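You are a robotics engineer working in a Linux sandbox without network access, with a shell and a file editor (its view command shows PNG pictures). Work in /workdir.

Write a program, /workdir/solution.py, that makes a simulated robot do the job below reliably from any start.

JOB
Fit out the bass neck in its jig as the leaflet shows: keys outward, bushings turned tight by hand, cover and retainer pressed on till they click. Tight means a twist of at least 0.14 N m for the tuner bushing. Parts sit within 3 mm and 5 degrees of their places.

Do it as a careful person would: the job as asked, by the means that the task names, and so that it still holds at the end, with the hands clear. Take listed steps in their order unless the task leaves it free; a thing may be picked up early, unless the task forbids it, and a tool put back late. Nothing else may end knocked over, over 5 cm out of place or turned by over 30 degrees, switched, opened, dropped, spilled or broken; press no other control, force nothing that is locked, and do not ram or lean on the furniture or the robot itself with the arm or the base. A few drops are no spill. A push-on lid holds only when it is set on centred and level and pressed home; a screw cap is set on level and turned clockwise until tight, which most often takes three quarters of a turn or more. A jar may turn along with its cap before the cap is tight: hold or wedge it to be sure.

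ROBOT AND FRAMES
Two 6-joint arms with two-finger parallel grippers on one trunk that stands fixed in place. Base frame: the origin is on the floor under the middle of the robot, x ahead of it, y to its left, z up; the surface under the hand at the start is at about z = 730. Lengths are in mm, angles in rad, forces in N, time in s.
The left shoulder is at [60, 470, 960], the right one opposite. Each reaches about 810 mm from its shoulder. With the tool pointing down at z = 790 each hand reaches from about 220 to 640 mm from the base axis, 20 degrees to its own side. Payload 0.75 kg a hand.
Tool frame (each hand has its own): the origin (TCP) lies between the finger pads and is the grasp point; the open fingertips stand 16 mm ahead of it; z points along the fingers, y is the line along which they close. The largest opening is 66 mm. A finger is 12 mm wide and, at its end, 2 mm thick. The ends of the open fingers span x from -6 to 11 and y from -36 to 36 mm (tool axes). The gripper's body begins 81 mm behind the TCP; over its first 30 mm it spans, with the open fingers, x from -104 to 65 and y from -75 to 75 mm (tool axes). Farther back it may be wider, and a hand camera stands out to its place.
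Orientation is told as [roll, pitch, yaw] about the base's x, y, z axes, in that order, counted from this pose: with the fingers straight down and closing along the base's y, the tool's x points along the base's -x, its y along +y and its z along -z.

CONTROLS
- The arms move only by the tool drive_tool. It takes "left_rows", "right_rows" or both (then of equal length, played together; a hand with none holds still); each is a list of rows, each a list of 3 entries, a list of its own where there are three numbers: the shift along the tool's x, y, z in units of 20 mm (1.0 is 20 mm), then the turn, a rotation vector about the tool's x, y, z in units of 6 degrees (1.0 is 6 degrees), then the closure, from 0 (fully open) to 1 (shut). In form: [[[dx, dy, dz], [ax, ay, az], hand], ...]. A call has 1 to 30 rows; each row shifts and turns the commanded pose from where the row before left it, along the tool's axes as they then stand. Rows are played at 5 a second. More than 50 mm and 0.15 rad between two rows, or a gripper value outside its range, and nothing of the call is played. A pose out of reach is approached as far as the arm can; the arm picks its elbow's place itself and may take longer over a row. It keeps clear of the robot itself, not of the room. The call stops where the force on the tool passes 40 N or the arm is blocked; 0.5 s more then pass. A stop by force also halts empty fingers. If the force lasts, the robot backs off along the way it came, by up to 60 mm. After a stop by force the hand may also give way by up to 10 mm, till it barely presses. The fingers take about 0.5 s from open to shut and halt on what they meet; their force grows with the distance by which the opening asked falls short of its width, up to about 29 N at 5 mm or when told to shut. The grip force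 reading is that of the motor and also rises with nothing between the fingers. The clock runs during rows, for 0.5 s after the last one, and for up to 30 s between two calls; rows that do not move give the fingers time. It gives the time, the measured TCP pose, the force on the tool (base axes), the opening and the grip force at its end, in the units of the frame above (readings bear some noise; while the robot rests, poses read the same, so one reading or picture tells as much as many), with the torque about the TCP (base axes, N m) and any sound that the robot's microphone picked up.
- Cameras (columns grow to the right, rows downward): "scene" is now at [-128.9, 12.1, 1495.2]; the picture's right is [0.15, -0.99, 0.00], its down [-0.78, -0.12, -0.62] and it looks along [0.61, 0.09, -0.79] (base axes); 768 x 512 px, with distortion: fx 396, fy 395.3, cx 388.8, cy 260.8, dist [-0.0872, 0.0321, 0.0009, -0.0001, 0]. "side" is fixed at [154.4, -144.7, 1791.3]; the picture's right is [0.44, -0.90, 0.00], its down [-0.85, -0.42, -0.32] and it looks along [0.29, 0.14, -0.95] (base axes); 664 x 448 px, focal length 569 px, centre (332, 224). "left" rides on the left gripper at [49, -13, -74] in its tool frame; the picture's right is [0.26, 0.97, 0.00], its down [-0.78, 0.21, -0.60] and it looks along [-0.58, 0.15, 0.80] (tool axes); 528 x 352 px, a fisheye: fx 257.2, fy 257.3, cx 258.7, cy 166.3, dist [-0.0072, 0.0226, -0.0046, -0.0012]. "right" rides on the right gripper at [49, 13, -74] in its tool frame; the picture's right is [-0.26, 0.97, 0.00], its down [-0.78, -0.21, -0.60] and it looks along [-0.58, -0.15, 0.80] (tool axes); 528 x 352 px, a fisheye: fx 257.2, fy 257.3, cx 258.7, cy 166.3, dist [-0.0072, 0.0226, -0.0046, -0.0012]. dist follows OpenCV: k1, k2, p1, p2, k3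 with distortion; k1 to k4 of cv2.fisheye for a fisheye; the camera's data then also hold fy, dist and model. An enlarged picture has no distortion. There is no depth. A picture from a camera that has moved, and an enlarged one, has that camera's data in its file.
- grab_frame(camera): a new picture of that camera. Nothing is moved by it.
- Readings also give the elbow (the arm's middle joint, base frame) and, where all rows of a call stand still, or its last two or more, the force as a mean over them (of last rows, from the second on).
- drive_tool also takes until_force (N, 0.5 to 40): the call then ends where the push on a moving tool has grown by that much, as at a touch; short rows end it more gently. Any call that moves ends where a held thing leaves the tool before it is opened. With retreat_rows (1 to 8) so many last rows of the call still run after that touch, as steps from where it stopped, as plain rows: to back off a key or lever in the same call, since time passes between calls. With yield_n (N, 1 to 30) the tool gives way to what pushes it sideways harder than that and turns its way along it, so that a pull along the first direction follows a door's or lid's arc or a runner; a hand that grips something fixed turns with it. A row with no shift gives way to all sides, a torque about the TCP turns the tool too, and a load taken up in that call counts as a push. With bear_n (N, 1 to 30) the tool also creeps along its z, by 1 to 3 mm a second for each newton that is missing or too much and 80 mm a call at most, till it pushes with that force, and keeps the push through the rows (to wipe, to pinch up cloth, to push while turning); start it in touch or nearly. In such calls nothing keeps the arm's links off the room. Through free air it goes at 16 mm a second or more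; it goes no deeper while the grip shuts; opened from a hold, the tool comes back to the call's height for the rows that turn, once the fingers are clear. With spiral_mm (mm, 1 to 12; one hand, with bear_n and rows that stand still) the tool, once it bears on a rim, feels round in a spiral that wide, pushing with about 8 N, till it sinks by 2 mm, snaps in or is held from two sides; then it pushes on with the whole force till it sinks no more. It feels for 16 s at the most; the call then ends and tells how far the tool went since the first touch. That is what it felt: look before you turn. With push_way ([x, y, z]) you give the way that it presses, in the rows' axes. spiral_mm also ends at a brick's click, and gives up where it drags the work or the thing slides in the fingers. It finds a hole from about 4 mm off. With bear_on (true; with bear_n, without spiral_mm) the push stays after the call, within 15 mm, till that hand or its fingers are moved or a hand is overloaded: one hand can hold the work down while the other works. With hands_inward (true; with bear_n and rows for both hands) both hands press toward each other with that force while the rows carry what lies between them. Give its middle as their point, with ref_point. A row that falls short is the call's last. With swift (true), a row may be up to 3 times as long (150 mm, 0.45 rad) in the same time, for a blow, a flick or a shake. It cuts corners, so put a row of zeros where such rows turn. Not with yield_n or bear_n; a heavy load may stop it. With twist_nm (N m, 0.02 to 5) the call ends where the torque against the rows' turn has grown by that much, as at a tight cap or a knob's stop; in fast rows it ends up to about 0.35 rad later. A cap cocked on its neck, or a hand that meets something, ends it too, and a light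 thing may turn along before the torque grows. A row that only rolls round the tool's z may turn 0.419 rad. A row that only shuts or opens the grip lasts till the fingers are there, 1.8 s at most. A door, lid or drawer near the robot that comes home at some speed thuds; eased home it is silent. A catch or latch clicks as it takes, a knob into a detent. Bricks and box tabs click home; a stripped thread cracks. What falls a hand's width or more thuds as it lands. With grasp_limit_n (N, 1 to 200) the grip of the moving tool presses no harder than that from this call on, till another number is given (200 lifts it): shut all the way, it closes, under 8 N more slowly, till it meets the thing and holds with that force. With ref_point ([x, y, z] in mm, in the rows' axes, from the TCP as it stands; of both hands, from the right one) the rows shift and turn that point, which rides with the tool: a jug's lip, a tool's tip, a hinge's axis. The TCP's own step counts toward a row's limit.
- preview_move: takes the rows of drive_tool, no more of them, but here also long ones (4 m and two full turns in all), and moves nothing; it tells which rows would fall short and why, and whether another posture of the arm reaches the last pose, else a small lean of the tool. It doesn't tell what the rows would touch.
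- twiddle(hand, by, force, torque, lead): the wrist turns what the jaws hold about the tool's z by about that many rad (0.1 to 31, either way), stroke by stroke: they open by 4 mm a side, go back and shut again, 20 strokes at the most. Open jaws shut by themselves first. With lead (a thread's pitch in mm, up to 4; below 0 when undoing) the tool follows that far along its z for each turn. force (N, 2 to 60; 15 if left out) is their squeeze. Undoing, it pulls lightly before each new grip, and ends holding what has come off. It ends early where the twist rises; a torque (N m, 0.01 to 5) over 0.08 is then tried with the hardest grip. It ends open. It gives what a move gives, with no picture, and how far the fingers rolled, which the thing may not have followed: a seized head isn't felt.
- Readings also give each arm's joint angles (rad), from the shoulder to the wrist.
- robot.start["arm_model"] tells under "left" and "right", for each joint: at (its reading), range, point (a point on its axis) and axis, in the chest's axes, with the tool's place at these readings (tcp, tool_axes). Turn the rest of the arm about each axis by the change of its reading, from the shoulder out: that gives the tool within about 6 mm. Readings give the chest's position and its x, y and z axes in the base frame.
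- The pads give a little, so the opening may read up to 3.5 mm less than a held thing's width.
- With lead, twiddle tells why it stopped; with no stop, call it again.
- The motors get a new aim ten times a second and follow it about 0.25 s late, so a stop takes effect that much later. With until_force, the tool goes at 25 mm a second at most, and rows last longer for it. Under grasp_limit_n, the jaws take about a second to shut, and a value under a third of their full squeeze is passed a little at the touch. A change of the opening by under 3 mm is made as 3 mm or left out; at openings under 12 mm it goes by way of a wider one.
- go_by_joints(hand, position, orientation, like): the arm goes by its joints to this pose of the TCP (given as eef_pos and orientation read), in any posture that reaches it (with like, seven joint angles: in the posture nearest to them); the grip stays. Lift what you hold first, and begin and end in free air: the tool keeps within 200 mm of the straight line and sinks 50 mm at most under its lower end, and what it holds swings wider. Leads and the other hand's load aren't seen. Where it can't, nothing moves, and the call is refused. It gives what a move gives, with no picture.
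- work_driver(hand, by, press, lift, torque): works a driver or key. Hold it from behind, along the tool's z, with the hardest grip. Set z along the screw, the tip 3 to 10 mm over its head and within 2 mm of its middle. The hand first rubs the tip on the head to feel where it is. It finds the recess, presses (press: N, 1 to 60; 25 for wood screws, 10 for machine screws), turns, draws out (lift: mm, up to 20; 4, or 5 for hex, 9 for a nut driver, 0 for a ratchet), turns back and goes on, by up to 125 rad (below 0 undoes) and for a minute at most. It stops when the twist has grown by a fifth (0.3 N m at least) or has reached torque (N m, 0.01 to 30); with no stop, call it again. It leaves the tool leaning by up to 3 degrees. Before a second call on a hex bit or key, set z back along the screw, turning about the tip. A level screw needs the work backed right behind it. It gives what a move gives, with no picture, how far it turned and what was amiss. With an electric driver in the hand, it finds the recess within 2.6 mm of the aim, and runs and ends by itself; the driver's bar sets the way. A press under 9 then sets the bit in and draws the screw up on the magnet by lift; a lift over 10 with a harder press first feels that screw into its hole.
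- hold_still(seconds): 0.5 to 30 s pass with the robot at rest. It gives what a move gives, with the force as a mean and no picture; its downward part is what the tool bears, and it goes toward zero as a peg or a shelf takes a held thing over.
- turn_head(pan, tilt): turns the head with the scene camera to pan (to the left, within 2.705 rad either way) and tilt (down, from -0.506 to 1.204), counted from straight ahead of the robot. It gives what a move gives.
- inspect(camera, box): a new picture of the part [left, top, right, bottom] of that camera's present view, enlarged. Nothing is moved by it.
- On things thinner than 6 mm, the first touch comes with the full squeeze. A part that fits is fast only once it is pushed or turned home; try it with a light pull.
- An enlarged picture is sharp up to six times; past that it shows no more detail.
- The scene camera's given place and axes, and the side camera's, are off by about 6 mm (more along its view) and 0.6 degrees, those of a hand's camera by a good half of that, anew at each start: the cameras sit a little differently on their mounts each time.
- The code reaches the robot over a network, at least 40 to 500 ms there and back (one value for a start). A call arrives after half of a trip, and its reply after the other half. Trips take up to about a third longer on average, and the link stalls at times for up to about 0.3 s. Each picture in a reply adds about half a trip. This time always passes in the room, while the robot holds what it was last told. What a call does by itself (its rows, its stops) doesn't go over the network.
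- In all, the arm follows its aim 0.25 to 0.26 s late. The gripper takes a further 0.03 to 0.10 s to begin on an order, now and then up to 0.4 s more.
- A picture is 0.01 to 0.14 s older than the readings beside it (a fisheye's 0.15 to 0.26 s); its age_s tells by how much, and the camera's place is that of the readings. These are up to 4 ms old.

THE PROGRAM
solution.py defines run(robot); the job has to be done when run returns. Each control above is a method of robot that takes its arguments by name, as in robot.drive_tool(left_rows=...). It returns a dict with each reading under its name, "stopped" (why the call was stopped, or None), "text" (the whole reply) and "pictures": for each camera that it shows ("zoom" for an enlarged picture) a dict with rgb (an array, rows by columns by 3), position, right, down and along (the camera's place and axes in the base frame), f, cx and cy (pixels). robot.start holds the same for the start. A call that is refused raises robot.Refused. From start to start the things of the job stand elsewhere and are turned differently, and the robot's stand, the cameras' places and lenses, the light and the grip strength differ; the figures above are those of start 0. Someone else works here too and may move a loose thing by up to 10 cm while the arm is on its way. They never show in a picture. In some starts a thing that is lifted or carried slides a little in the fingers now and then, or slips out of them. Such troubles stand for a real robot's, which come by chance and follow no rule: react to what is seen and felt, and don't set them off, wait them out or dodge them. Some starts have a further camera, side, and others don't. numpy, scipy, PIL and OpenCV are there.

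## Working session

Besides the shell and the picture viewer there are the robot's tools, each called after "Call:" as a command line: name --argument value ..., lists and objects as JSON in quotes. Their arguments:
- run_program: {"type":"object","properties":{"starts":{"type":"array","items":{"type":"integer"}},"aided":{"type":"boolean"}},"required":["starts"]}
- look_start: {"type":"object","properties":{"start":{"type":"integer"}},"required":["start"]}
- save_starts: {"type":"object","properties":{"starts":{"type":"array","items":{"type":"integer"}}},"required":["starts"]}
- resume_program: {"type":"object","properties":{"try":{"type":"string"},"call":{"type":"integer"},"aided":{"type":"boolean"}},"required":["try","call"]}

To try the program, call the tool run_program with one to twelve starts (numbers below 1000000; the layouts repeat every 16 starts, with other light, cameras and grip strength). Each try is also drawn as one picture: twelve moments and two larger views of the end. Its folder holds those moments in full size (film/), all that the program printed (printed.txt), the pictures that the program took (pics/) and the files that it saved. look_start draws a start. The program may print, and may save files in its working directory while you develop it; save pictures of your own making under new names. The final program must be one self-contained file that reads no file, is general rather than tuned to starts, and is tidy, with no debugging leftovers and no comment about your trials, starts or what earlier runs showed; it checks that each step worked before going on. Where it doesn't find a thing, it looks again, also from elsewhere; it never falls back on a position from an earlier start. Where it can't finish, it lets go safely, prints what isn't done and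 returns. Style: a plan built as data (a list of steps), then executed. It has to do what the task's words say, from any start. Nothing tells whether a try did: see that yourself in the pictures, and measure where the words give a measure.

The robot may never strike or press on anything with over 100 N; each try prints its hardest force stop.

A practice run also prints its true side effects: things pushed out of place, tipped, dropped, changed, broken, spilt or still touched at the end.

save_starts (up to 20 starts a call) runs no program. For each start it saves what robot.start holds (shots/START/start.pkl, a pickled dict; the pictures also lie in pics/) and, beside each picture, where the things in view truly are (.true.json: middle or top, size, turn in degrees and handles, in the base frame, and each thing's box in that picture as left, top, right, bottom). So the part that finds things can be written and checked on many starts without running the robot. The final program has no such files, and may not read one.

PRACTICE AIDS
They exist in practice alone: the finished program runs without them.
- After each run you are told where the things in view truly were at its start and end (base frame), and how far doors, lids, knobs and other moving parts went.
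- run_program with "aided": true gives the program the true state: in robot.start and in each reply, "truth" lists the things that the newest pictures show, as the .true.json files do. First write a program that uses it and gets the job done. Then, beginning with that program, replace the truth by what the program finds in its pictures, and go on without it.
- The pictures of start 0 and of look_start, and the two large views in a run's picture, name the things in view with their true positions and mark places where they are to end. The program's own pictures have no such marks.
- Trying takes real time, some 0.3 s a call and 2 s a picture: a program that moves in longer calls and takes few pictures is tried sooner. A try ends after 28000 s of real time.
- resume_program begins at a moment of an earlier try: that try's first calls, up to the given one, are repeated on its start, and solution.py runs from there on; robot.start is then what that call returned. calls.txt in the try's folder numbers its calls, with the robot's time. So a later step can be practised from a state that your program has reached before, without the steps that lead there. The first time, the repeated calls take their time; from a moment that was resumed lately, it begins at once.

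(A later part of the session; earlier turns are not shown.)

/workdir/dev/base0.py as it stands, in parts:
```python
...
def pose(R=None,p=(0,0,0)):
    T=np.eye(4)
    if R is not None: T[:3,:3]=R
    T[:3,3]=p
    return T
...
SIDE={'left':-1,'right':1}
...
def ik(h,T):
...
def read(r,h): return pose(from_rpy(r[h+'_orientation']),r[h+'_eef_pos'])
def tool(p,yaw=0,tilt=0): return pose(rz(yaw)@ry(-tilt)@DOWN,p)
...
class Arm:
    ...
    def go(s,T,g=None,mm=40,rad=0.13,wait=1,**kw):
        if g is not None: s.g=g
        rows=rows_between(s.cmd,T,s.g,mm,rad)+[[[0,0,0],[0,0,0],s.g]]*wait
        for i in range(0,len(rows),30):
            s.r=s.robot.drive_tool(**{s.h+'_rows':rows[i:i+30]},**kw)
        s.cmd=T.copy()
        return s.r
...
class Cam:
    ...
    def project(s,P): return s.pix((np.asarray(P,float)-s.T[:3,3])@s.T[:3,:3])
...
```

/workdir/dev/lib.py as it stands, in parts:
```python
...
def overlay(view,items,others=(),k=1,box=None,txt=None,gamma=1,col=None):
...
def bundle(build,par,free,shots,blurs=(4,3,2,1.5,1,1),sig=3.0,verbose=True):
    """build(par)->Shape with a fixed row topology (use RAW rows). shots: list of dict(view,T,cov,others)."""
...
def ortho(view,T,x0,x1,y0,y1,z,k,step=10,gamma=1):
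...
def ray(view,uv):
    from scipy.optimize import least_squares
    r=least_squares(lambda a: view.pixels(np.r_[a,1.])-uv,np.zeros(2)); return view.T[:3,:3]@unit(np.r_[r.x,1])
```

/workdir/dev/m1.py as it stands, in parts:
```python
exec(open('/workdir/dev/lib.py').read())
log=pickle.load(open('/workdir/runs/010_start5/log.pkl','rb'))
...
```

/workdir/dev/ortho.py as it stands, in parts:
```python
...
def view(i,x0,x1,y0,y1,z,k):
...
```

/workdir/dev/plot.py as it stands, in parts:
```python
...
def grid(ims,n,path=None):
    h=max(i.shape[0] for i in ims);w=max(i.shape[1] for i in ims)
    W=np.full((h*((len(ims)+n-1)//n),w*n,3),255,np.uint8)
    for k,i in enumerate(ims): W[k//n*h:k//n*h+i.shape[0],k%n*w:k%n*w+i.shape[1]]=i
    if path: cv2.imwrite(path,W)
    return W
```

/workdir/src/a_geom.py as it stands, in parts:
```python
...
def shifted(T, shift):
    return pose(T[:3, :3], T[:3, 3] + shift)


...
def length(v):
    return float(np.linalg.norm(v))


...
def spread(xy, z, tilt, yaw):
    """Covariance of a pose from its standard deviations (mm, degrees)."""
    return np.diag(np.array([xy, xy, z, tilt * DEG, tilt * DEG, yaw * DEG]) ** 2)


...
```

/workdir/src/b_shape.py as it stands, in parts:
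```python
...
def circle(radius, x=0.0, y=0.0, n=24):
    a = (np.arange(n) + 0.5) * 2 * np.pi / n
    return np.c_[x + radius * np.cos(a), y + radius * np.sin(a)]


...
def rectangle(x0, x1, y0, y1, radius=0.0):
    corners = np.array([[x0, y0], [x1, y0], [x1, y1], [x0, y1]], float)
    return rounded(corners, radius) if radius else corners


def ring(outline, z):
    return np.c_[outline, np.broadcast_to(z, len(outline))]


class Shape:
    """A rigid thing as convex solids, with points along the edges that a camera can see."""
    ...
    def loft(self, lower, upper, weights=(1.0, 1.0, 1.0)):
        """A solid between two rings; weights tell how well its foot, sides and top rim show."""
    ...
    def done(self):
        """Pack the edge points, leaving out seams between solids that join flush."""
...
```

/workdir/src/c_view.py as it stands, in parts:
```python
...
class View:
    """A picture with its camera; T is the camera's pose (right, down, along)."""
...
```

View /tmp/a.png

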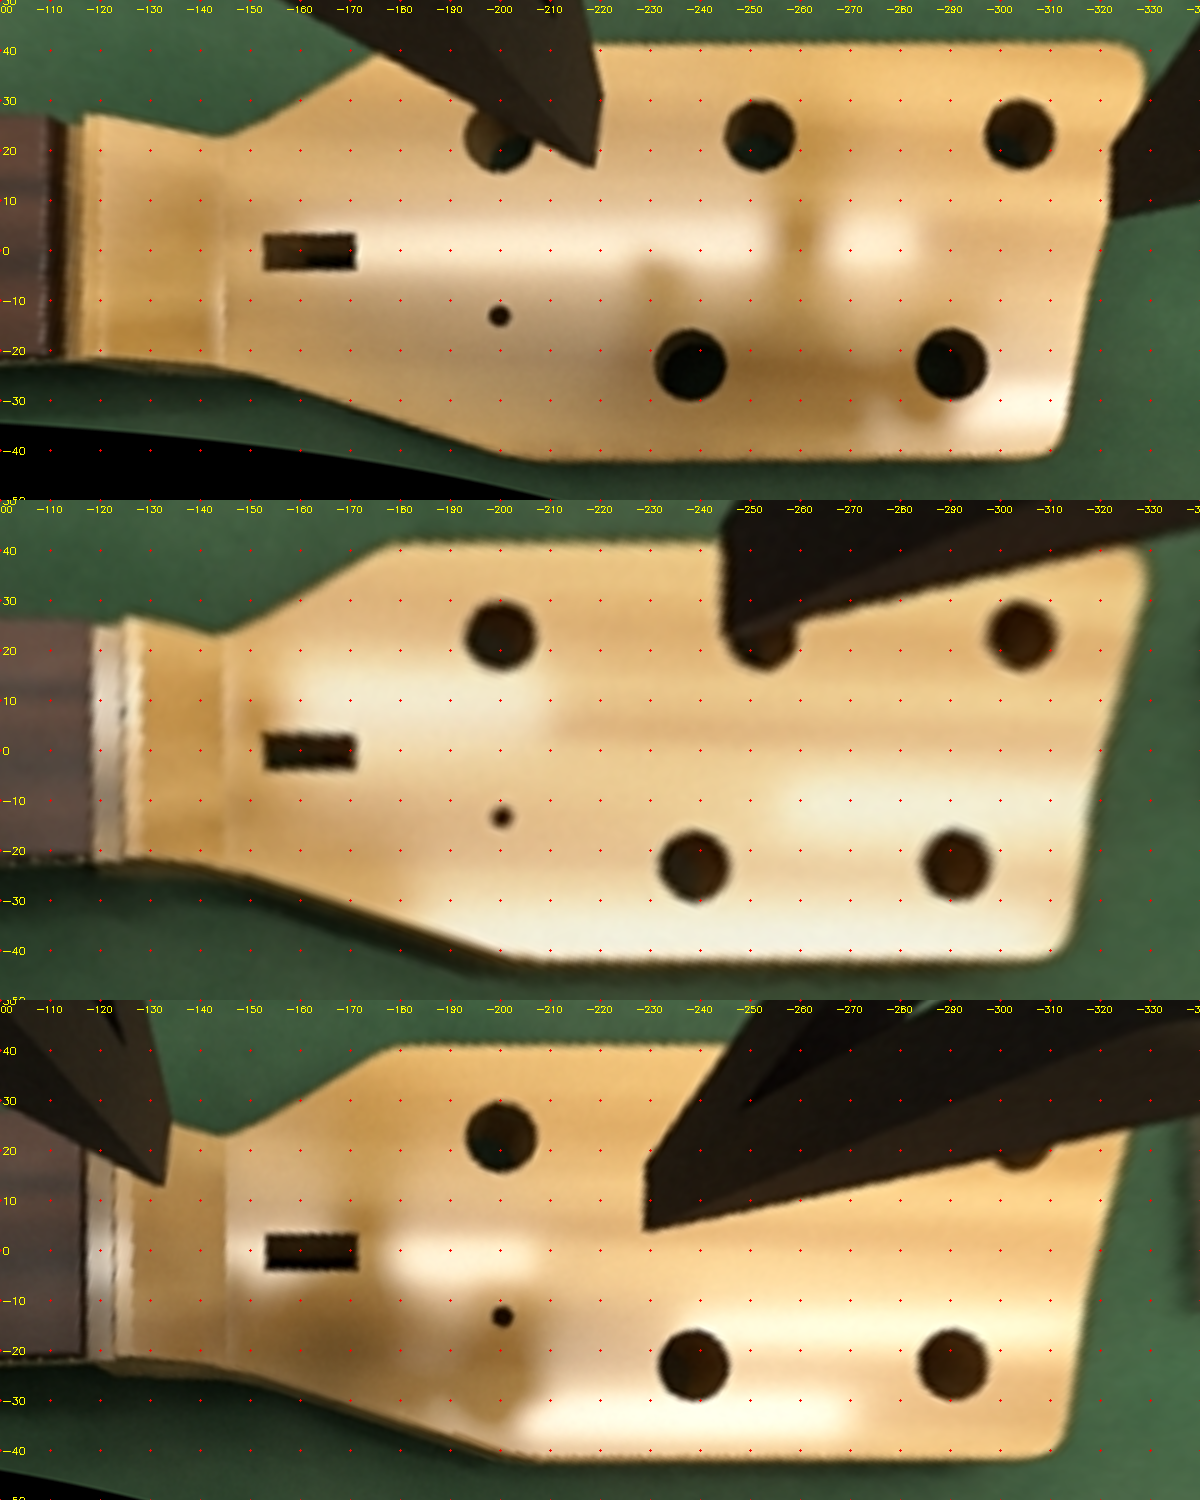

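```bash
cd /workdir && cat > solution.py <<'E'
exec(open('/workdir/dev/base0.py').read())
def run(robot):
    log=[]; rng=np.random.default_rng(1)
    n=[t for t in robot.start['truth'] if t['name']=='bass neck'][0]['centre']; n=np.array([n[0],n[1],740.])
    A={'right':Arm(robot,'right'),'left':Arm(robot,'left')}
    def shot(tag,cam,box=None):
        r=robot.grab_frame(camera=cam) if box is None else robot.inspect(camera=cam,box=[int(round(b)) for b in box])
        p=list(r['pictures'].values())[0]
        a=A.get(cam)
        log.append(dict(tag=tag,cam=cam,pic=p,r=a and {k:v for k,v in a.r.items() if k not in('pictures','text')},cmd=a and a.cmd.copy()))
        return Cam(p)
    A['left'].go(tool([300,600,950])); A['right'].go(tool([300,-640,950]))
    robot.turn_head(pan=0.0,tilt=0.95)
    S=shot('scene','scene')
    for x in (20,190,330):
        for y in (-480,-280,-80,120,320):
            u=S.project(n+(x,y,0)); shot('tile','scene',[u[0]-64,u[1]-43,u[0]+64,u[1]+43])
    def ok(h,T):
        q=ik(h,T)
        if q is None or q[2]<0.5 or abs(q[3])>2.0 or not 0.4<q[4]<2.1 or abs(q[5])>2.8: return False
        for c in ([-104,-75,-81],[-104,75,-81],[-104,75,-160],[-104,-75,-160],[65,75,-81],[65,-75,-81],[0,0,-200]):
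            P=T[:3,:3]@c+T[:3,3]-n
            if P[2]<75: return False
            if P[0]>245 and -420<P[1]<30: return False
        return True
    plan={'right':[('plate',(145,-250,55),8),('head',(0,-260,55),5),('nutslot',(0,-135,58),7),('hold',(0,-420,42),8),('pegs',(110,-420,45),6),('out',(60,-520,45),3),('lane',(72,-60,60),3)],
          'left':[('washer',(72,120,48),6),('neck',(0,120,62),5),('heel',(0,300,62),5),('cradle',(145,290,75),7),('tuner',(246,200,78),10),('plate',(130,-200,70),5),('lane',(72,-60,60),3)]}
    for h in plan:
        a=A[h]; last=0
        for tag,P,m in plan[h]:
            Ts=[]
            for k in range(3000):
                yaw=rng.uniform(-2.6,2.6); tilt=rng.uniform(-0.1,0.6); p=n+P+np.r_[rng.uniform(-25,25,2),rng.uniform(0,12)]
                T=tool(p,yaw,tilt)
                if ok(h,T): Ts.append((yaw,tilt,p))
                if len(Ts)==m: break
            for yaw,tilt,p in sorted(Ts,key=lambda t:t[0],reverse=bool(last>0)):
                a.go(pose(a.cmd[:3,:3],np.r_[a.cmd[:2,3],n[2]+110]),wait=0)
                if abs(yaw-last)>1.5: a.go(tool(np.r_[(p[:2]+a.cmd[:2,3])/2,n[2]+110],(yaw+last)/2,0.2),wait=0)
                a.go(tool(np.r_[p[:2],n[2]+110],yaw,tilt),wait=0); a.go(tool(p,yaw,tilt),wait=6); last=yaw
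                if a.r['stopped']: print(tag,a.r['text'][:300])
                shot(tag,h); shot(tag,h,[259-90,20,259+90,200])
        a.go(pose(a.cmd[:3,:3],np.r_[a.cmd[:2,3],n[2]+150]),wait=0)
        a.go(tool([300,-SIDE[h]*620,950]))
    pickle.dump(log,open('log.pkl','wb')); print(len(log))
E
```

```text
(no output)
```

Call:
run_program --starts '[10]' --aided true

```text
start 10: the program ran to its end; ended at 493 s after 437 calls; force stops 0; side effects: none; picture: runs/012_start10/film.png
truly, at the start (base frame, mm): bass neck middle [294.0, 95.0, 753.0], turned -90.0 degrees; bass tuner middle [546.0, 362.0, 766.0], turned 173.0 degrees; tuner washer middle [366.0, 325.0, 749.0], turned -90.0 degrees; bass tuner middle [622.0, 368.0, 766.0], turned 3.0 degrees; tuner washer middle [366.0, 269.0, 749.0], turned -90.0 degrees; bass tuner middle [540.0, 266.0, 766.0], turned -90.0 degrees; tuner washer middle [366.0, 213.0, 749.0], turned -90.0 degrees; bass tuner middle [540.0, 204.0, 766.0], turned -90.0 degrees; tuner washer middle [366.0, 157.0, 749.0], turned -90.0 degrees; bass tuner middle [626.0, 178.0, 766.0], turned 173.0 degrees; tuner washer middle [366.0, 101.0, 749.0], turned -90.0 degrees; bone nut middle [366.0, -164.0, 744.0], turned 14.0 degrees; tuner bushing middle [385.0, -323.0, 748.0], turned -72.0 degrees; tuner bushing middle [415.0, -405.0, 738.0], turned 21.0 degrees; tuner bushing middle [445.0, -332.0, 748.0], turned -158.0 degrees; tuner bushing middle [485.0, -402.0, 738.0], turned -1.0 degrees
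truly, at the end (base frame, mm): bass neck middle [294.0, 95.0, 753.0], turned -90.0 degrees; bass tuner middle [546.0, 362.0, 766.0], turned 173.0 degrees; tuner washer middle [366.0, 325.0, 749.0], turned -90.0 degrees; bass tuner middle [622.0, 368.0, 766.0], turned 3.0 degrees; tuner washer middle [366.0, 269.0, 749.0], turned -90.0 degrees; bass tuner middle [540.0, 266.0, 766.0], turned -90.0 degrees; tuner washer middle [366.0, 213.0, 749.0], turned -90.0 degrees; bass tuner middle [540.0, 204.0, 766.0], turned -90.0 degrees; tuner washer middle [366.0, 157.0, 749.0], turned -90.0 degrees; bass tuner middle [626.0, 178.0, 766.0], turned 173.0 degrees; tuner washer middle [366.0, 101.0, 749.0], turned -90.0 degrees; bone nut middle [366.0, -164.0, 744.0], turned 14.0 degrees; tuner bushing middle [385.0, -323.0, 748.0], turned -72.0 degrees; tuner bushing middle [415.0, -405.0, 738.0], turned 21.0 degrees; tuner bushing middle [445.0, -332.0, 748.0], turned -158.0 degrees; tuner bushing middle [485.0, -402.0, 738.0], turned -1.0 degrees
178
```

```bash
cd /workdir
cat > /tmp/v.py <<'E'
exec(open('/workdir/dev/lib.py').read())
log=pickle.load(open('/workdir/runs/012_start10/log.pkl','rb'))
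k=float(sys.argv[2]); ims=[]
for i in eval(sys.argv[3]):
    a=cv2.resize(log[i]['pic']['rgb'][...,::-1].copy(),None,fx=k,fy=k,interpolation=cv2.INTER_AREA); cv2.putText(a,f"{i}",(3,13),0,.45,(0,255,255)); ims.append(a)
grid(ims,int(sys.argv[1]),'/tmp/a.png')
E
python /tmp/v.py 10 0.34 "range(17,178,2)"
```

```text
(no output)
```

View /tmp/a.png

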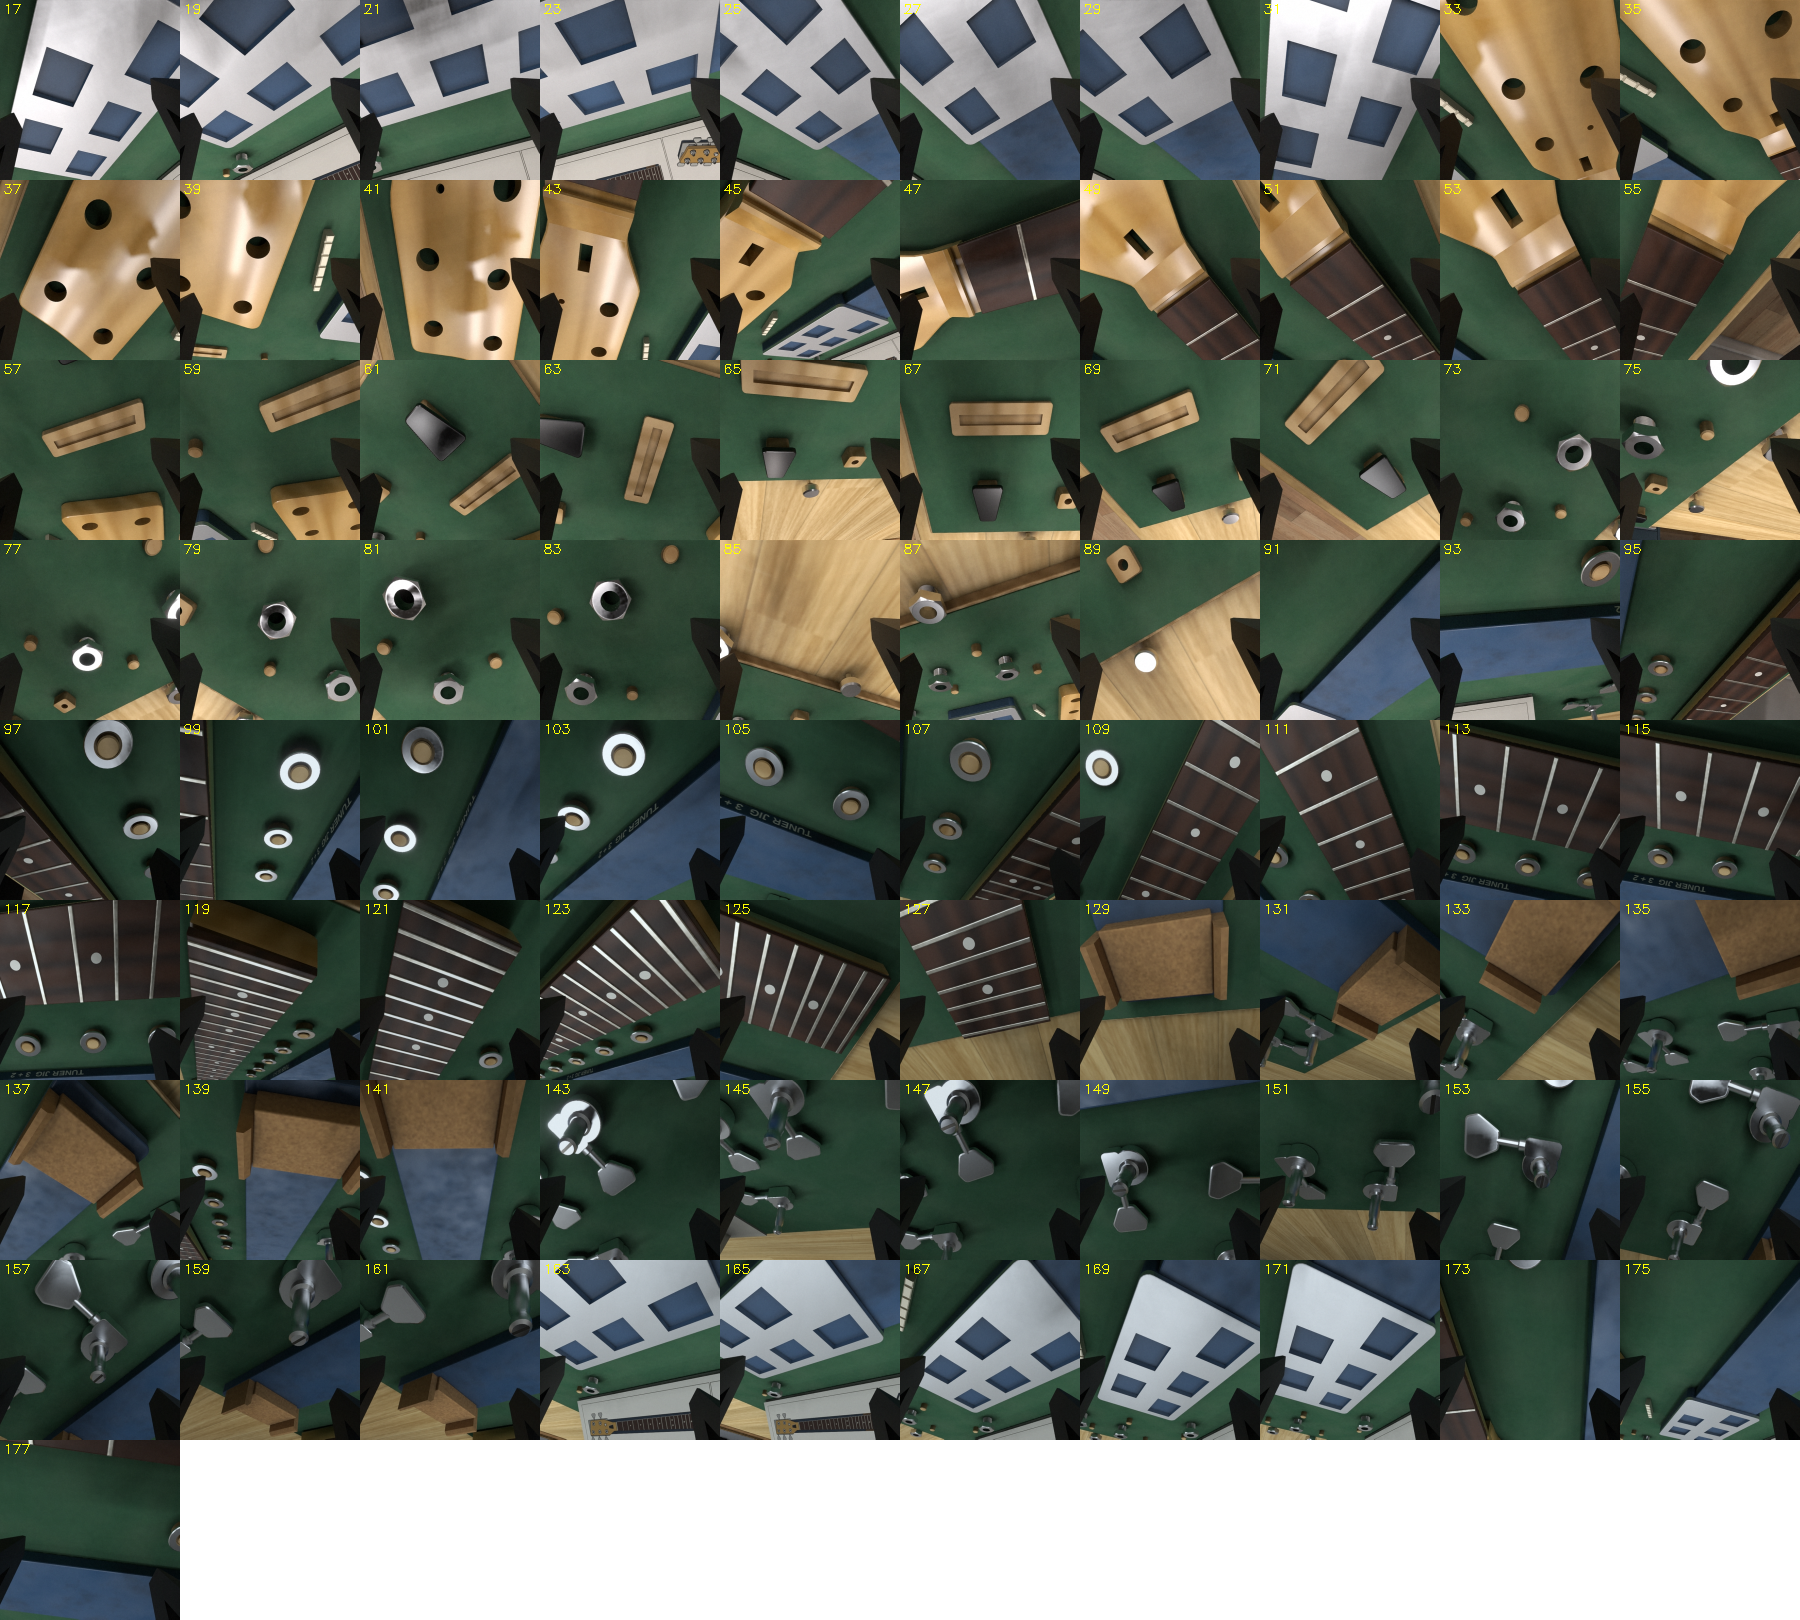

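```bash
cd /workdir && cat > /tmp/o.py <<'E'
exec(open('/workdir/dev/lib.py').read())
log=pickle.load(open('/workdir/runs/010_start5/log.pkl','rb'))
ims=[(255*(log[i]['pic']['rgb'][...,::-1]/255)**.6).astype(np.uint8) for i in (52,58,59,60)]
L=pickle.load(open('/workdir/runs/012_start10/log.pkl','rb'))
for h in ('right','left'):
    a=np.mean([l['pic']['rgb'] for l in L[16::2] if l['cam']==h],0)[...,::-1]
    ims.append(cv2.resize((255*(a/255)**.6).astype(np.uint8),(768,512),interpolation=cv2.INTER_CUBIC))
grid(ims,2,'/tmp/a.png')
print(L[16]['r'])
E
python /tmp/o.py
```

```text
{'stopped': None, 't': 19.0, 'left_eef_pos': [300.1, 598.0, 948.0], 'left_orientation': [-0.019, -0.005, 0.003], 'left_ft_force': [-2.1, -1.1, -0.8], 'left_mean force': [-2.2, -1.77, -0.25], 'left_moment': [0.08, 0.01, 0.0], 'left_gripper_width': 66.0, 'left_finger_force': 0.1, 'left_joint angles': [-0.503, -0.206, 0.0, 2.18, 0.021, 1.171, -0.51], 'left_elbow': [57.0, 469.1, 1265.9], 'right_eef_pos': [426.4, -128.4, 804.4], 'right_orientation': [0.012, -0.274, -0.824], 'right_ft_force': [1.0, 1.8, 2.3], 'right_mean force': [0.94, 0.97, 2.21], 'right_moment': [-0.12, 0.09, -0.06], 'right_gripper_width': 66.0, 'right_finger_force': 0.2, 'right_joint angles': [0.859, 0.717, 0.0, 1.379, -0.311, 1.086, 1.831], 'right_elbow': [218.0, -287.1, 1147.0], "right joints allow a turn about the tool's z of": [1.222, -4.887], 'chest position': [-0.2, 0.0, 960.0], 'chest axes': [[1.0, 0.0, 0.0], [0.0, 1.0, 0.0], [0.0, 0.0, 1.0]], 'head pan, tilt': [-0.002, 0.949], 'truth': [{'name': 'bass neck', 'centre': [294.0, 95.0, 753.0], 'size': [659.0, 84.0, 26.0], 'yaw': -90.0, 'tilt': 0, 'foot_top_z': [740.0, 766.0]}, {'name': 'bass tuner', 'centre': [546.0, 362.0, 766.0], 'size': [39.0, 69.0, 52.0], 'yaw': 173.0, 'tilt':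 0, 'foot_top_z': [740.0, 791.0]}, {'name': 'tuner washer', 'centre': [366.0, 325.0, 749.0], 'size': [21.0, 21.0, 2.0], 'yaw': -90.0, 'tilt': 0, 'foot_top_z': [748.0, 750.0]}, {'name': 'bass tuner', 'centre': [622.0, 368.0, 766.0], 'size': [39.0, 69.0, 52.0], 'yaw': 3.0, 'tilt': 0, 'foot_top_z': [740.0, 791.0]}, {'name': 'tuner washer', 'centre': [366.0, 269.0, 749.0], 'size': [21.0, 21.0, 2.0], 'yaw': -90.0, 'tilt': 0, 'foot_top_z': [748.0, 750.0]}, {'name': 'bass tuner', 'centre': [540.0, 266.0, 766.0], 'size': [39.0, 69.0, 52.0], 'yaw': -90.0, 'tilt': 0, 'foot_top_z': [740.0, 791.0]}, {'name': 'tuner washer', 'centre': [366.0, 213.0, 749.0], 'size': [21.0, 21.0, 2.0], 'yaw': -90.0, 'tilt': 0, 'foot_top_z': [748.0, 750.0]}, {'name': 'bass tuner', 'centre': [540.0, 204.0, 766.0], 'size': [39.0, 69.0, 52.0], 'yaw': -90.0, 'tilt': 0, 'foot_top_z': [740.0, 791.0]}, {'name': 'tuner washer', 'centre': [366.0, 157.0, 749.0], 'size': [21.0, 21.0, 2.0], 'yaw': -90.0, 'tilt': 0, 'foot_top_z': [748.0, 750.0]}, {'name': 'bass tuner', 'centre': [626.0, 178.0, 766.0], 'size': [39.0, 69.0, 52.0], 'yaw': 173.0, 'tilt': 0, 'foot_top_z': [740.0, 791.0]}, {'name': 'tuner washer', 'centre': [366.0, 101.0, 749.0], 'size': [21.0, 21.0, 2.0], 'yaw': -90.0, 'tilt': 0, 'foot_top_z': [748.0, 750.0]}, {'name': 'bone nut', 'centre': [366.0, -164.0, 744.0], 'size': [5.0, 45.0, 9.0], 'yaw': 14.0, 'tilt': 0, 'foot_top_z': [740.0, 749.0]}, {'name': 'tuner bushing', 'centre': [385.0, -323.0, 748.0], 'size': [22.0, 19.0, 17.0], 'yaw': -72.0, 'tilt': 0, 'foot_top_z': [740.0, 757.0]}, {'name': 'tuner bushing', 'centre': [415.0, -405.0, 738.0], 'size': [22.0, 19.0, 17.0], 'yaw': 21.0, 'tilt': 0, 'foot_top_z': [730.0, 747.0]}, {'name': 'tuner bushing', 'centre': [445.0, -332.0, 748.0], 'size': [22.0, 19.0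, 17.0], 'yaw': -158.0, 'tilt': 0, 'foot_top_z': [740.0, 757.0]}, {'name': 'tuner bushing', 'centre': [485.0, -402.0, 738.0], 'size': [22.0, 19.0, 17.0], 'yaw': -1.0, 'tilt': 0, 'foot_top_z': [730.0, 747.0]}]}
```

View /tmp/a.png

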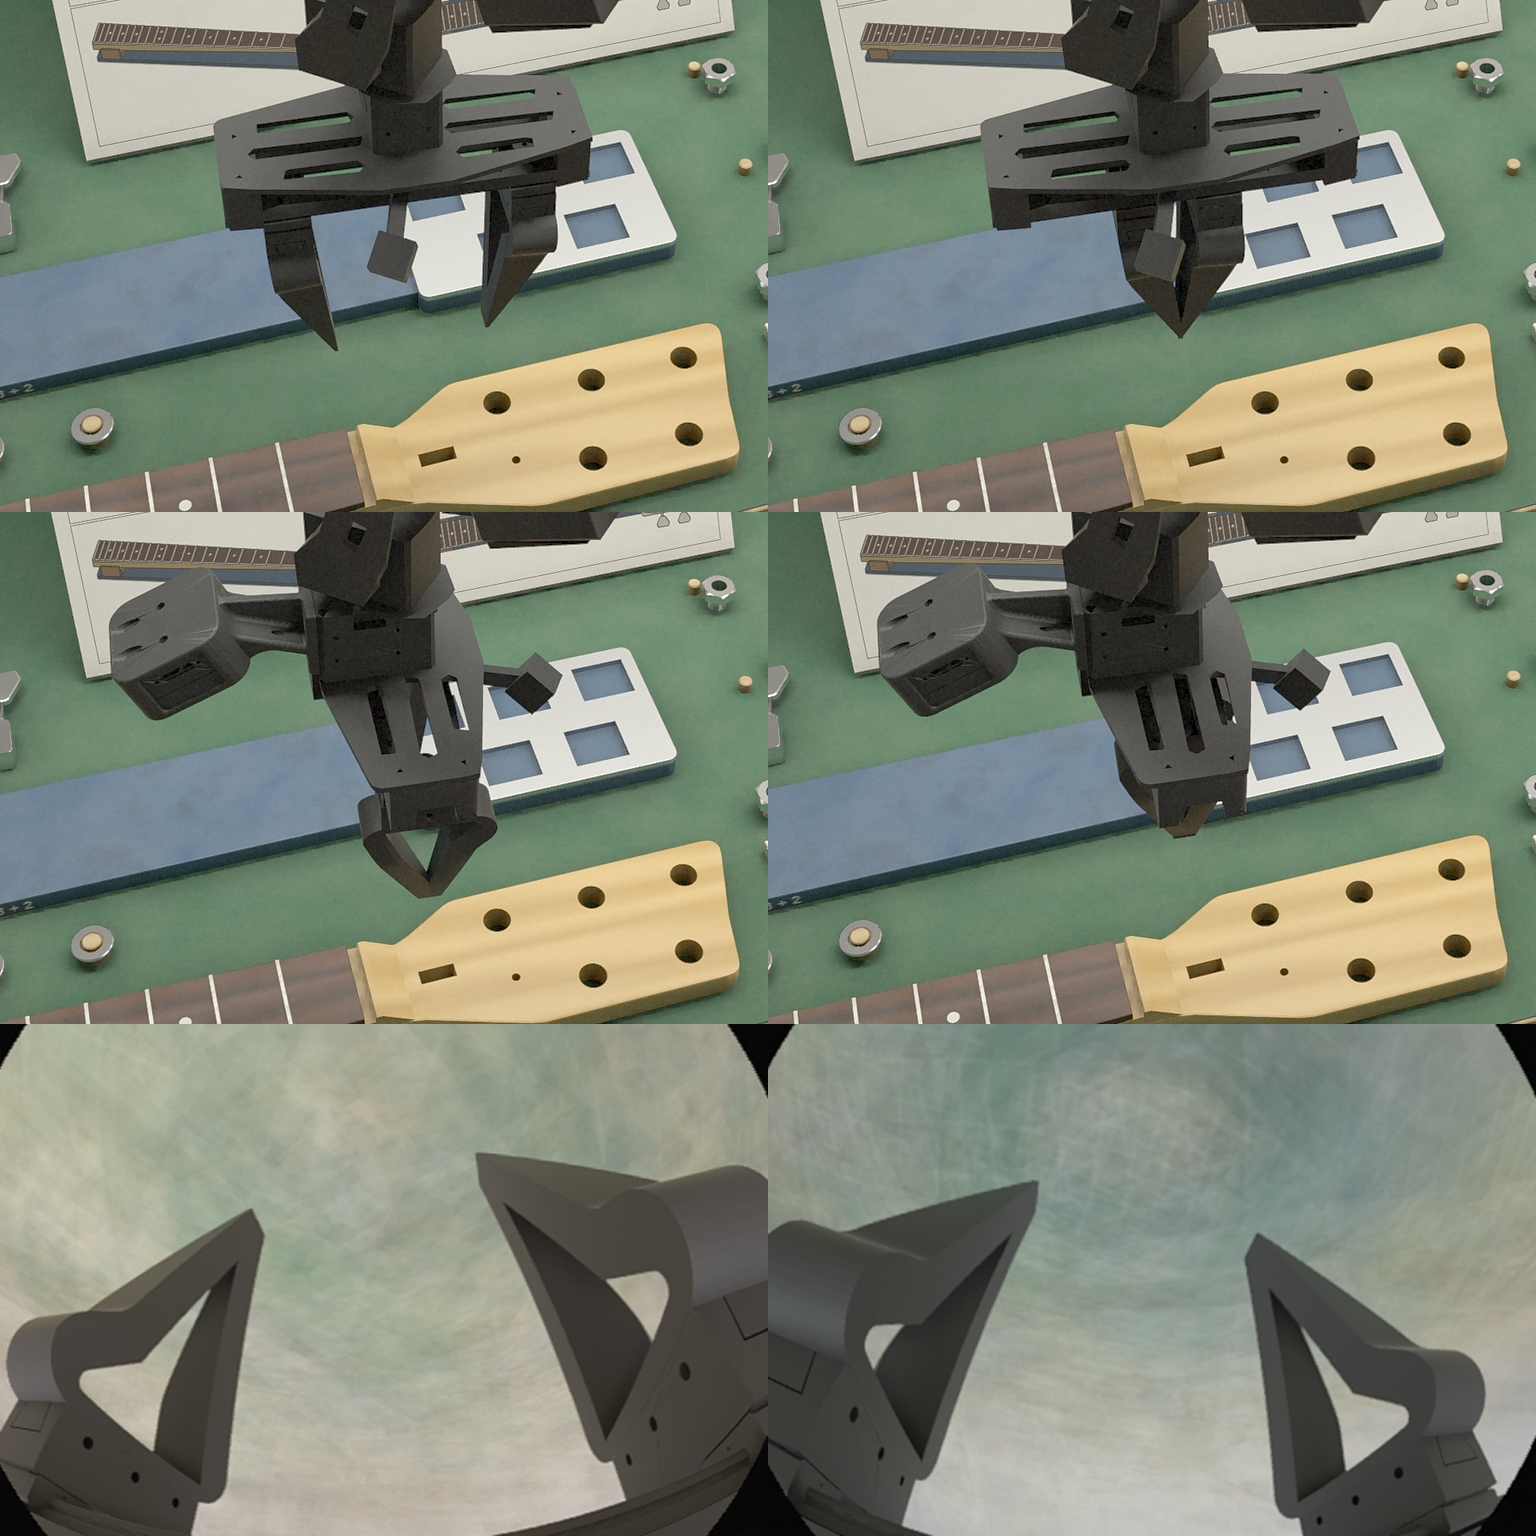

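```bash
cd /workdir && cat > dev/m2.py <<'E'
exec(open('/workdir/dev/lib.py').read())
DOWN=np.diag([-1.,1,-1])
def read(r,h): o=r[h+'_orientation']; return pose(rz(o[2])@ry(o[1])@rx(o[0])@DOWN,r[h+'_eef_pos'])
P=dict(x0=-6,x1=6,t=1.5,X0=-24,X1=24,d=2,T=18,w1=33,w2=0)
ZB=-24
def fingers(p):
    S=Shape(1.5)
    for k,w in enumerate((66,p['w1'],p['w2'])):
        for s in (1,-1):
            a=sorted([s*w/2,s*(w/2+p['t'])]); b=sorted([s*(w/2+p['d']),s*(w/2+p['d']+p['T'])])
            S.loft(ring(rectangle(p['X0'],p['X1'],*b)+(0,3000*k),ZB),ring(rectangle(p['x0'],p['x1'],*a)+(0,3000*k),16),(0,1,1))
    return S.done()
shots=[]
for s in range(16):
    st=pickle.load(open(f'/workdir/shots/{s}/start.pkl','rb'))
    for h in ('left','right'):
        v=View(st['pictures'][h]); v.T=inv(read(st,h))@v.T
        if s==0 or s==5: print(h,v.T)
        if s==5 and h=='right': M=v.T.copy()
        shots.append(dict(view=v,T=np.eye(4),cov=spread(2.5,2.5,.001,.001),h=h))
log=pickle.load(open('/workdir/runs/010_start5/log.pkl','rb')); vs=[]
for k,i in enumerate((50,53,56)):
    for j in (0,1):
        v=View(log[i+j]['pic']); v.T=shifted(M,(0,3000*k,0)); vs.append(v)
shots.append(dict(views=vs,T=np.eye(4),cov=spread(2.5,2.5,.001,.001)))
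P,S=bundle(fingers,P,list(P),shots,blurs=(12,10,8,6,4,3,2,1.5,1,1),sig=5)
for h in ('left','right'):
    D=np.array([s['T'][:3,3] for s in shots if s.get('h')==h]); print(D.T,D.mean(0),D.std(0))
print(shots[-1]['T'][:3,3])
grid([overlay(v,[(S,shots[-1]['T'])],gamma=.5) for v in vs[1::2]]+[overlay(s['view'],[(S,s['T'])],gamma=.5,k=1.5,box=(90,50,440,350)) for s in shots[:6]],3,'/tmp/a.png')
E
python dev/m2.py; grep -n "drive_tool" runs/010_start5/calls.txt | tail -6 | cut -c1-200
```

```text
left [[  0.25  -0.78  -0.58  47.12]
 [  0.97   0.2    0.15 -13.63]
 [ -0.    -0.6    0.8  -73.54]
 [  0.     0.     0.     1.  ]]
right [[ -0.26  -0.78  -0.58  49.14]
 [  0.97  -0.21  -0.15  12.08]
 [ -0.    -0.6    0.8  -74.1 ]
 [  0.     0.     0.     1.  ]]
left [[  0.26  -0.78  -0.58  49.28]
 [  0.97   0.21   0.15 -13.67]
 [ -0.    -0.6    0.8  -73.2 ]
 [  0.     0.     0.     1.  ]]
right [[ -0.25  -0.78  -0.58  48.7 ]
 [  0.97  -0.2   -0.15  13.29]
 [ -0.    -0.6    0.8  -74.06]
 [  0.     0.     0.     1.  ]]
x0=0.54±0.45 x1=9.99±0.44 t=-0.82±0.09 X0=-12.89±0.46 X1=24.48±0.44 d=2.11±0.16 T=0.56±0.10 w1=34.10±0.12 w2=5.44±0.17
[[-1.64 -0.91  3.81  5.91  0.38  5.08 -4.08  0.14 -0.99 -4.83  1.93  1.46  7.09 -3.48 -7.26 -5.02]
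 [-2.82  4.58  1.44  3.19 -0.96 -3.1  -2.48  4.14 -3.33 -4.04  3.16  0.98  0.05 -0.89 -1.1   7.47]
 [-3.73 -5.87 -5.38  1.83 -9.34 -6.16 -1.06 -2.97  1.66  1.68  0.62 -2.6   0.83  1.51  7.46  1.55]] [-0.15  0.39 -1.25] [4.07 3.25 4.07]
[[ 1.7  -1.16 -2.83  3.61  5.39 -6.25 -0.29 -4.74  2.94 -0.58  5.99  1.5   6.01 -1.27 -0.11  1.91]
 [ 4.34  3.12  3.69  2.79  1.53  0.96 -1.49 -1.19 -1.44 -1.63 -4.69 -1.27 -4.4   2.24  1.01  4.9 ]
 [ 3.21 -8.48 -6.08  4.63  4.23  1.7  -5.2  -4.89 -3.3  -3.04 -2.88 13.53 -0.92  0.74 -0.4  -5.59]] [ 0.74  0.53 -0.8 ] [3.5  2.85 5.28]
[-3.89  1.88  7.97]
74:74 87.3 s drive_tool
75:75 91.7 s drive_tool
79:79 94.8 s drive_tool
83:83 98.0 s drive_tool
87:87 103.4 s drive_tool
89:89 106.1 s drive_tool
```

View /tmp/a.png

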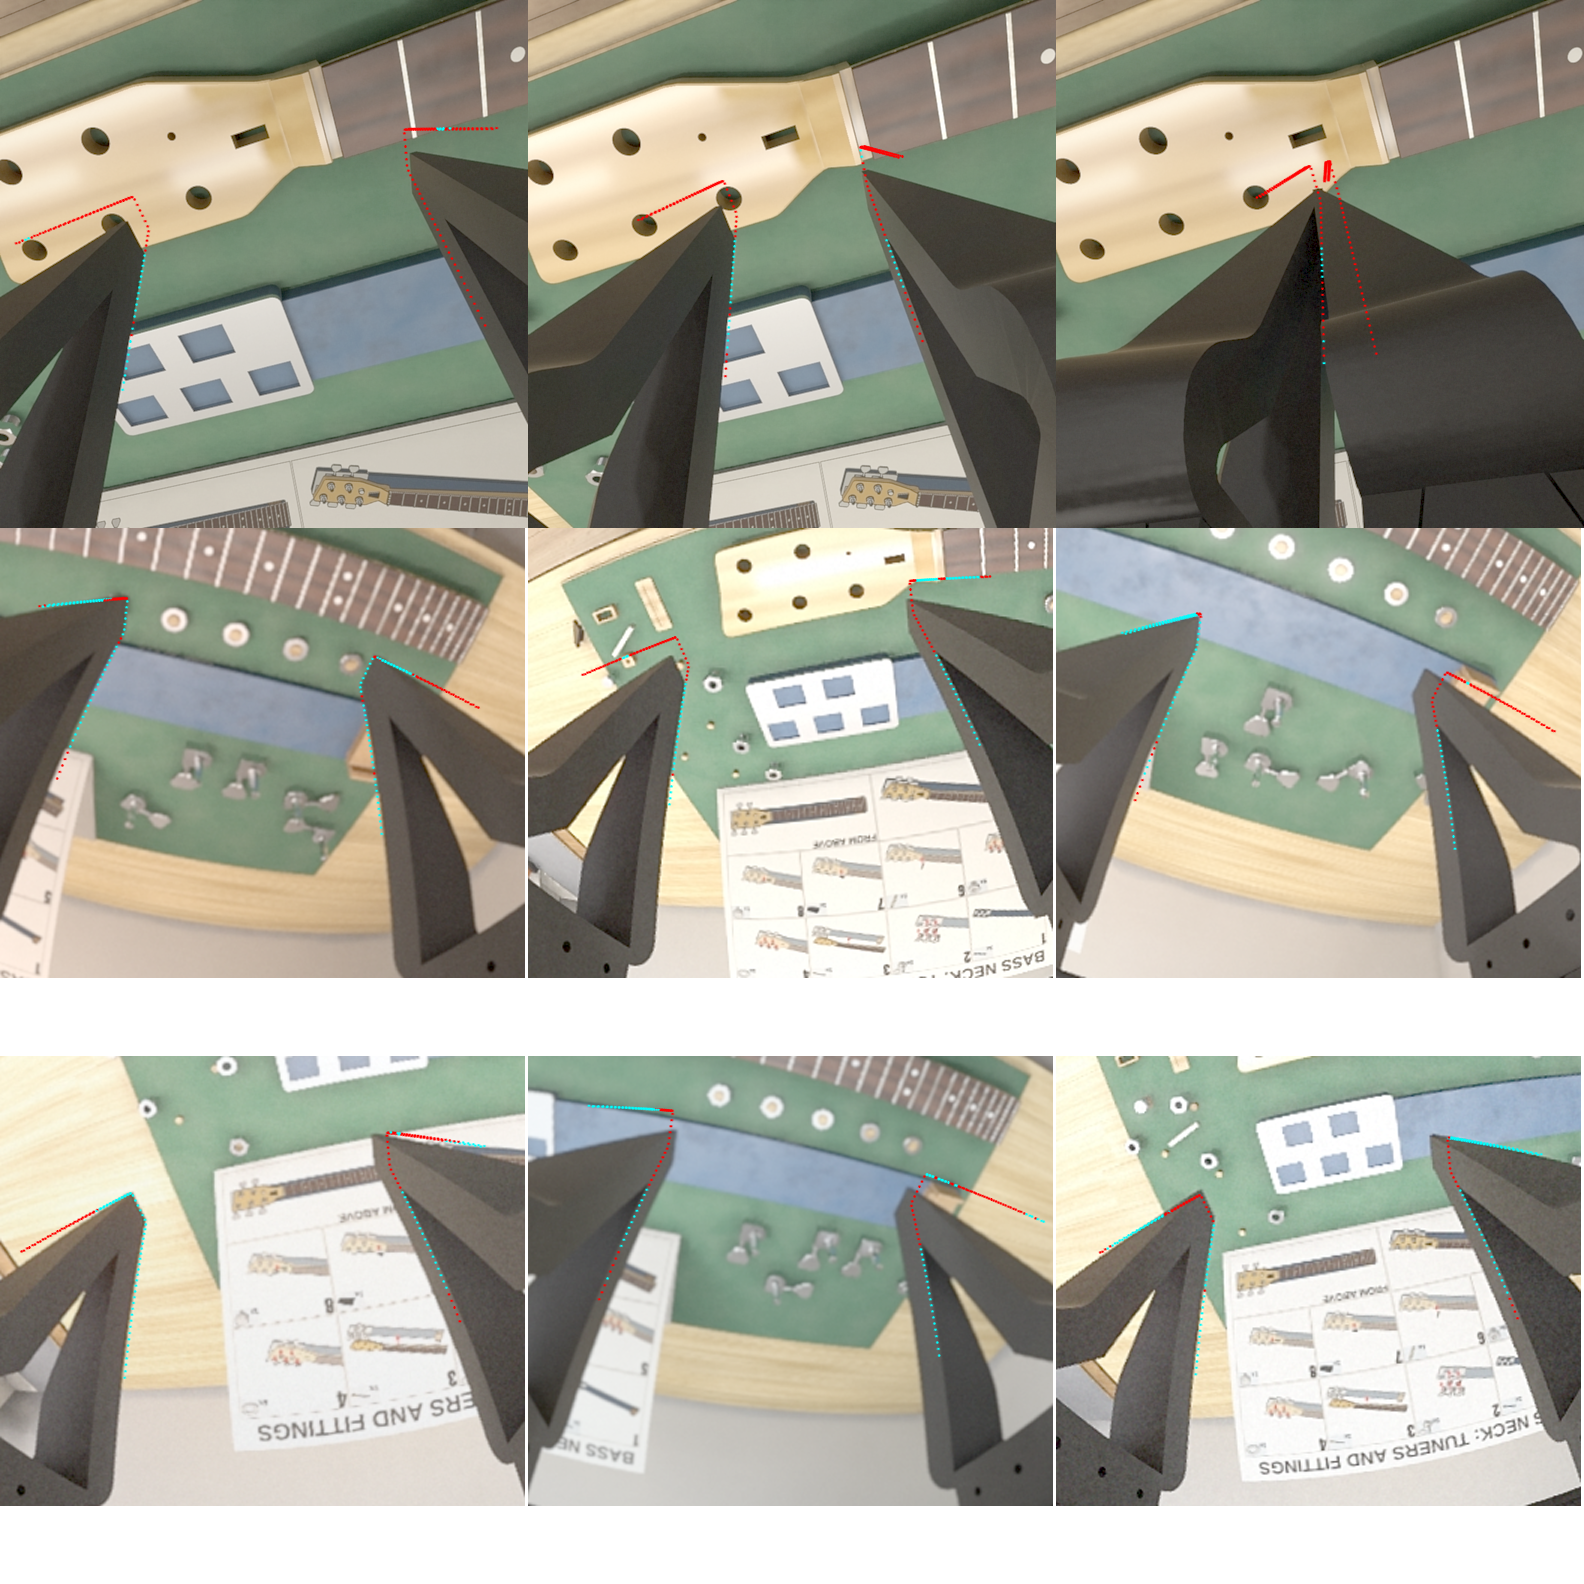

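```bash
cd /workdir && cat >> dev/lib.py <<'E'
def crop(view,box,k,gamma=1,step=20):
    x0,y0,x1,y1=box; im=view.rgb[y0:y1,x0:x1,::-1]; im=(255*(im/255)**gamma).astype(np.uint8)
    im=cv2.resize(im,None,fx=k,fy=k,interpolation=cv2.INTER_CUBIC)
    xs=range(-(-x0//step)*step,x1,step); ys=range(-(-y0//step)*step,y1,step)
    for x in xs: cv2.putText(im,str(x),(int((x-x0+.5)*k)-10,12),0,.35,(0,255,255))
    for y in ys: cv2.putText(im,str(y),(2,int((y-y0+.5)*k)+4),0,.35,(0,255,255))
    for x in xs:
        for y in ys: cv2.circle(im,(int((x-x0+.5)*k),int((y-y0+.5)*k)),1,(0,0,255),-1)
    return im
def triangulate(obs):
    A=np.zeros((3,3)); b=np.zeros(3); R=[]
    for v,uv in obs:
        d=ray(v,np.array(uv,float)); M=np.eye(3)-np.outer(d,d); A+=M; b+=M@v.eye; R.append((M,v.eye))
    p=np.linalg.solve(A,b); return p,[round(length(M@(p-e)),2) for M,e in R]
E
cat > /tmp/o.py <<'E'
exec(open('/workdir/dev/lib.py').read())
log=pickle.load(open('/workdir/runs/010_start5/log.pkl','rb'))
V=lambda i:View(log[i]['pic'])
grid([crop(V(51),(90,190,220,320),4,.4,10),crop(V(54),(140,180,270,310),4,.4,10),crop(V(57),(200,160,330,290),4,.4,10),crop(V(51),(390,130,520,260),4,.4,10),crop(V(54),(310,150,440,280),4,.4,10),crop(V(50),(0,88,528,352),1,.4,40)],3,'/tmp/a.png')
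E
python /tmp/o.py
```

```text
(no output)
```

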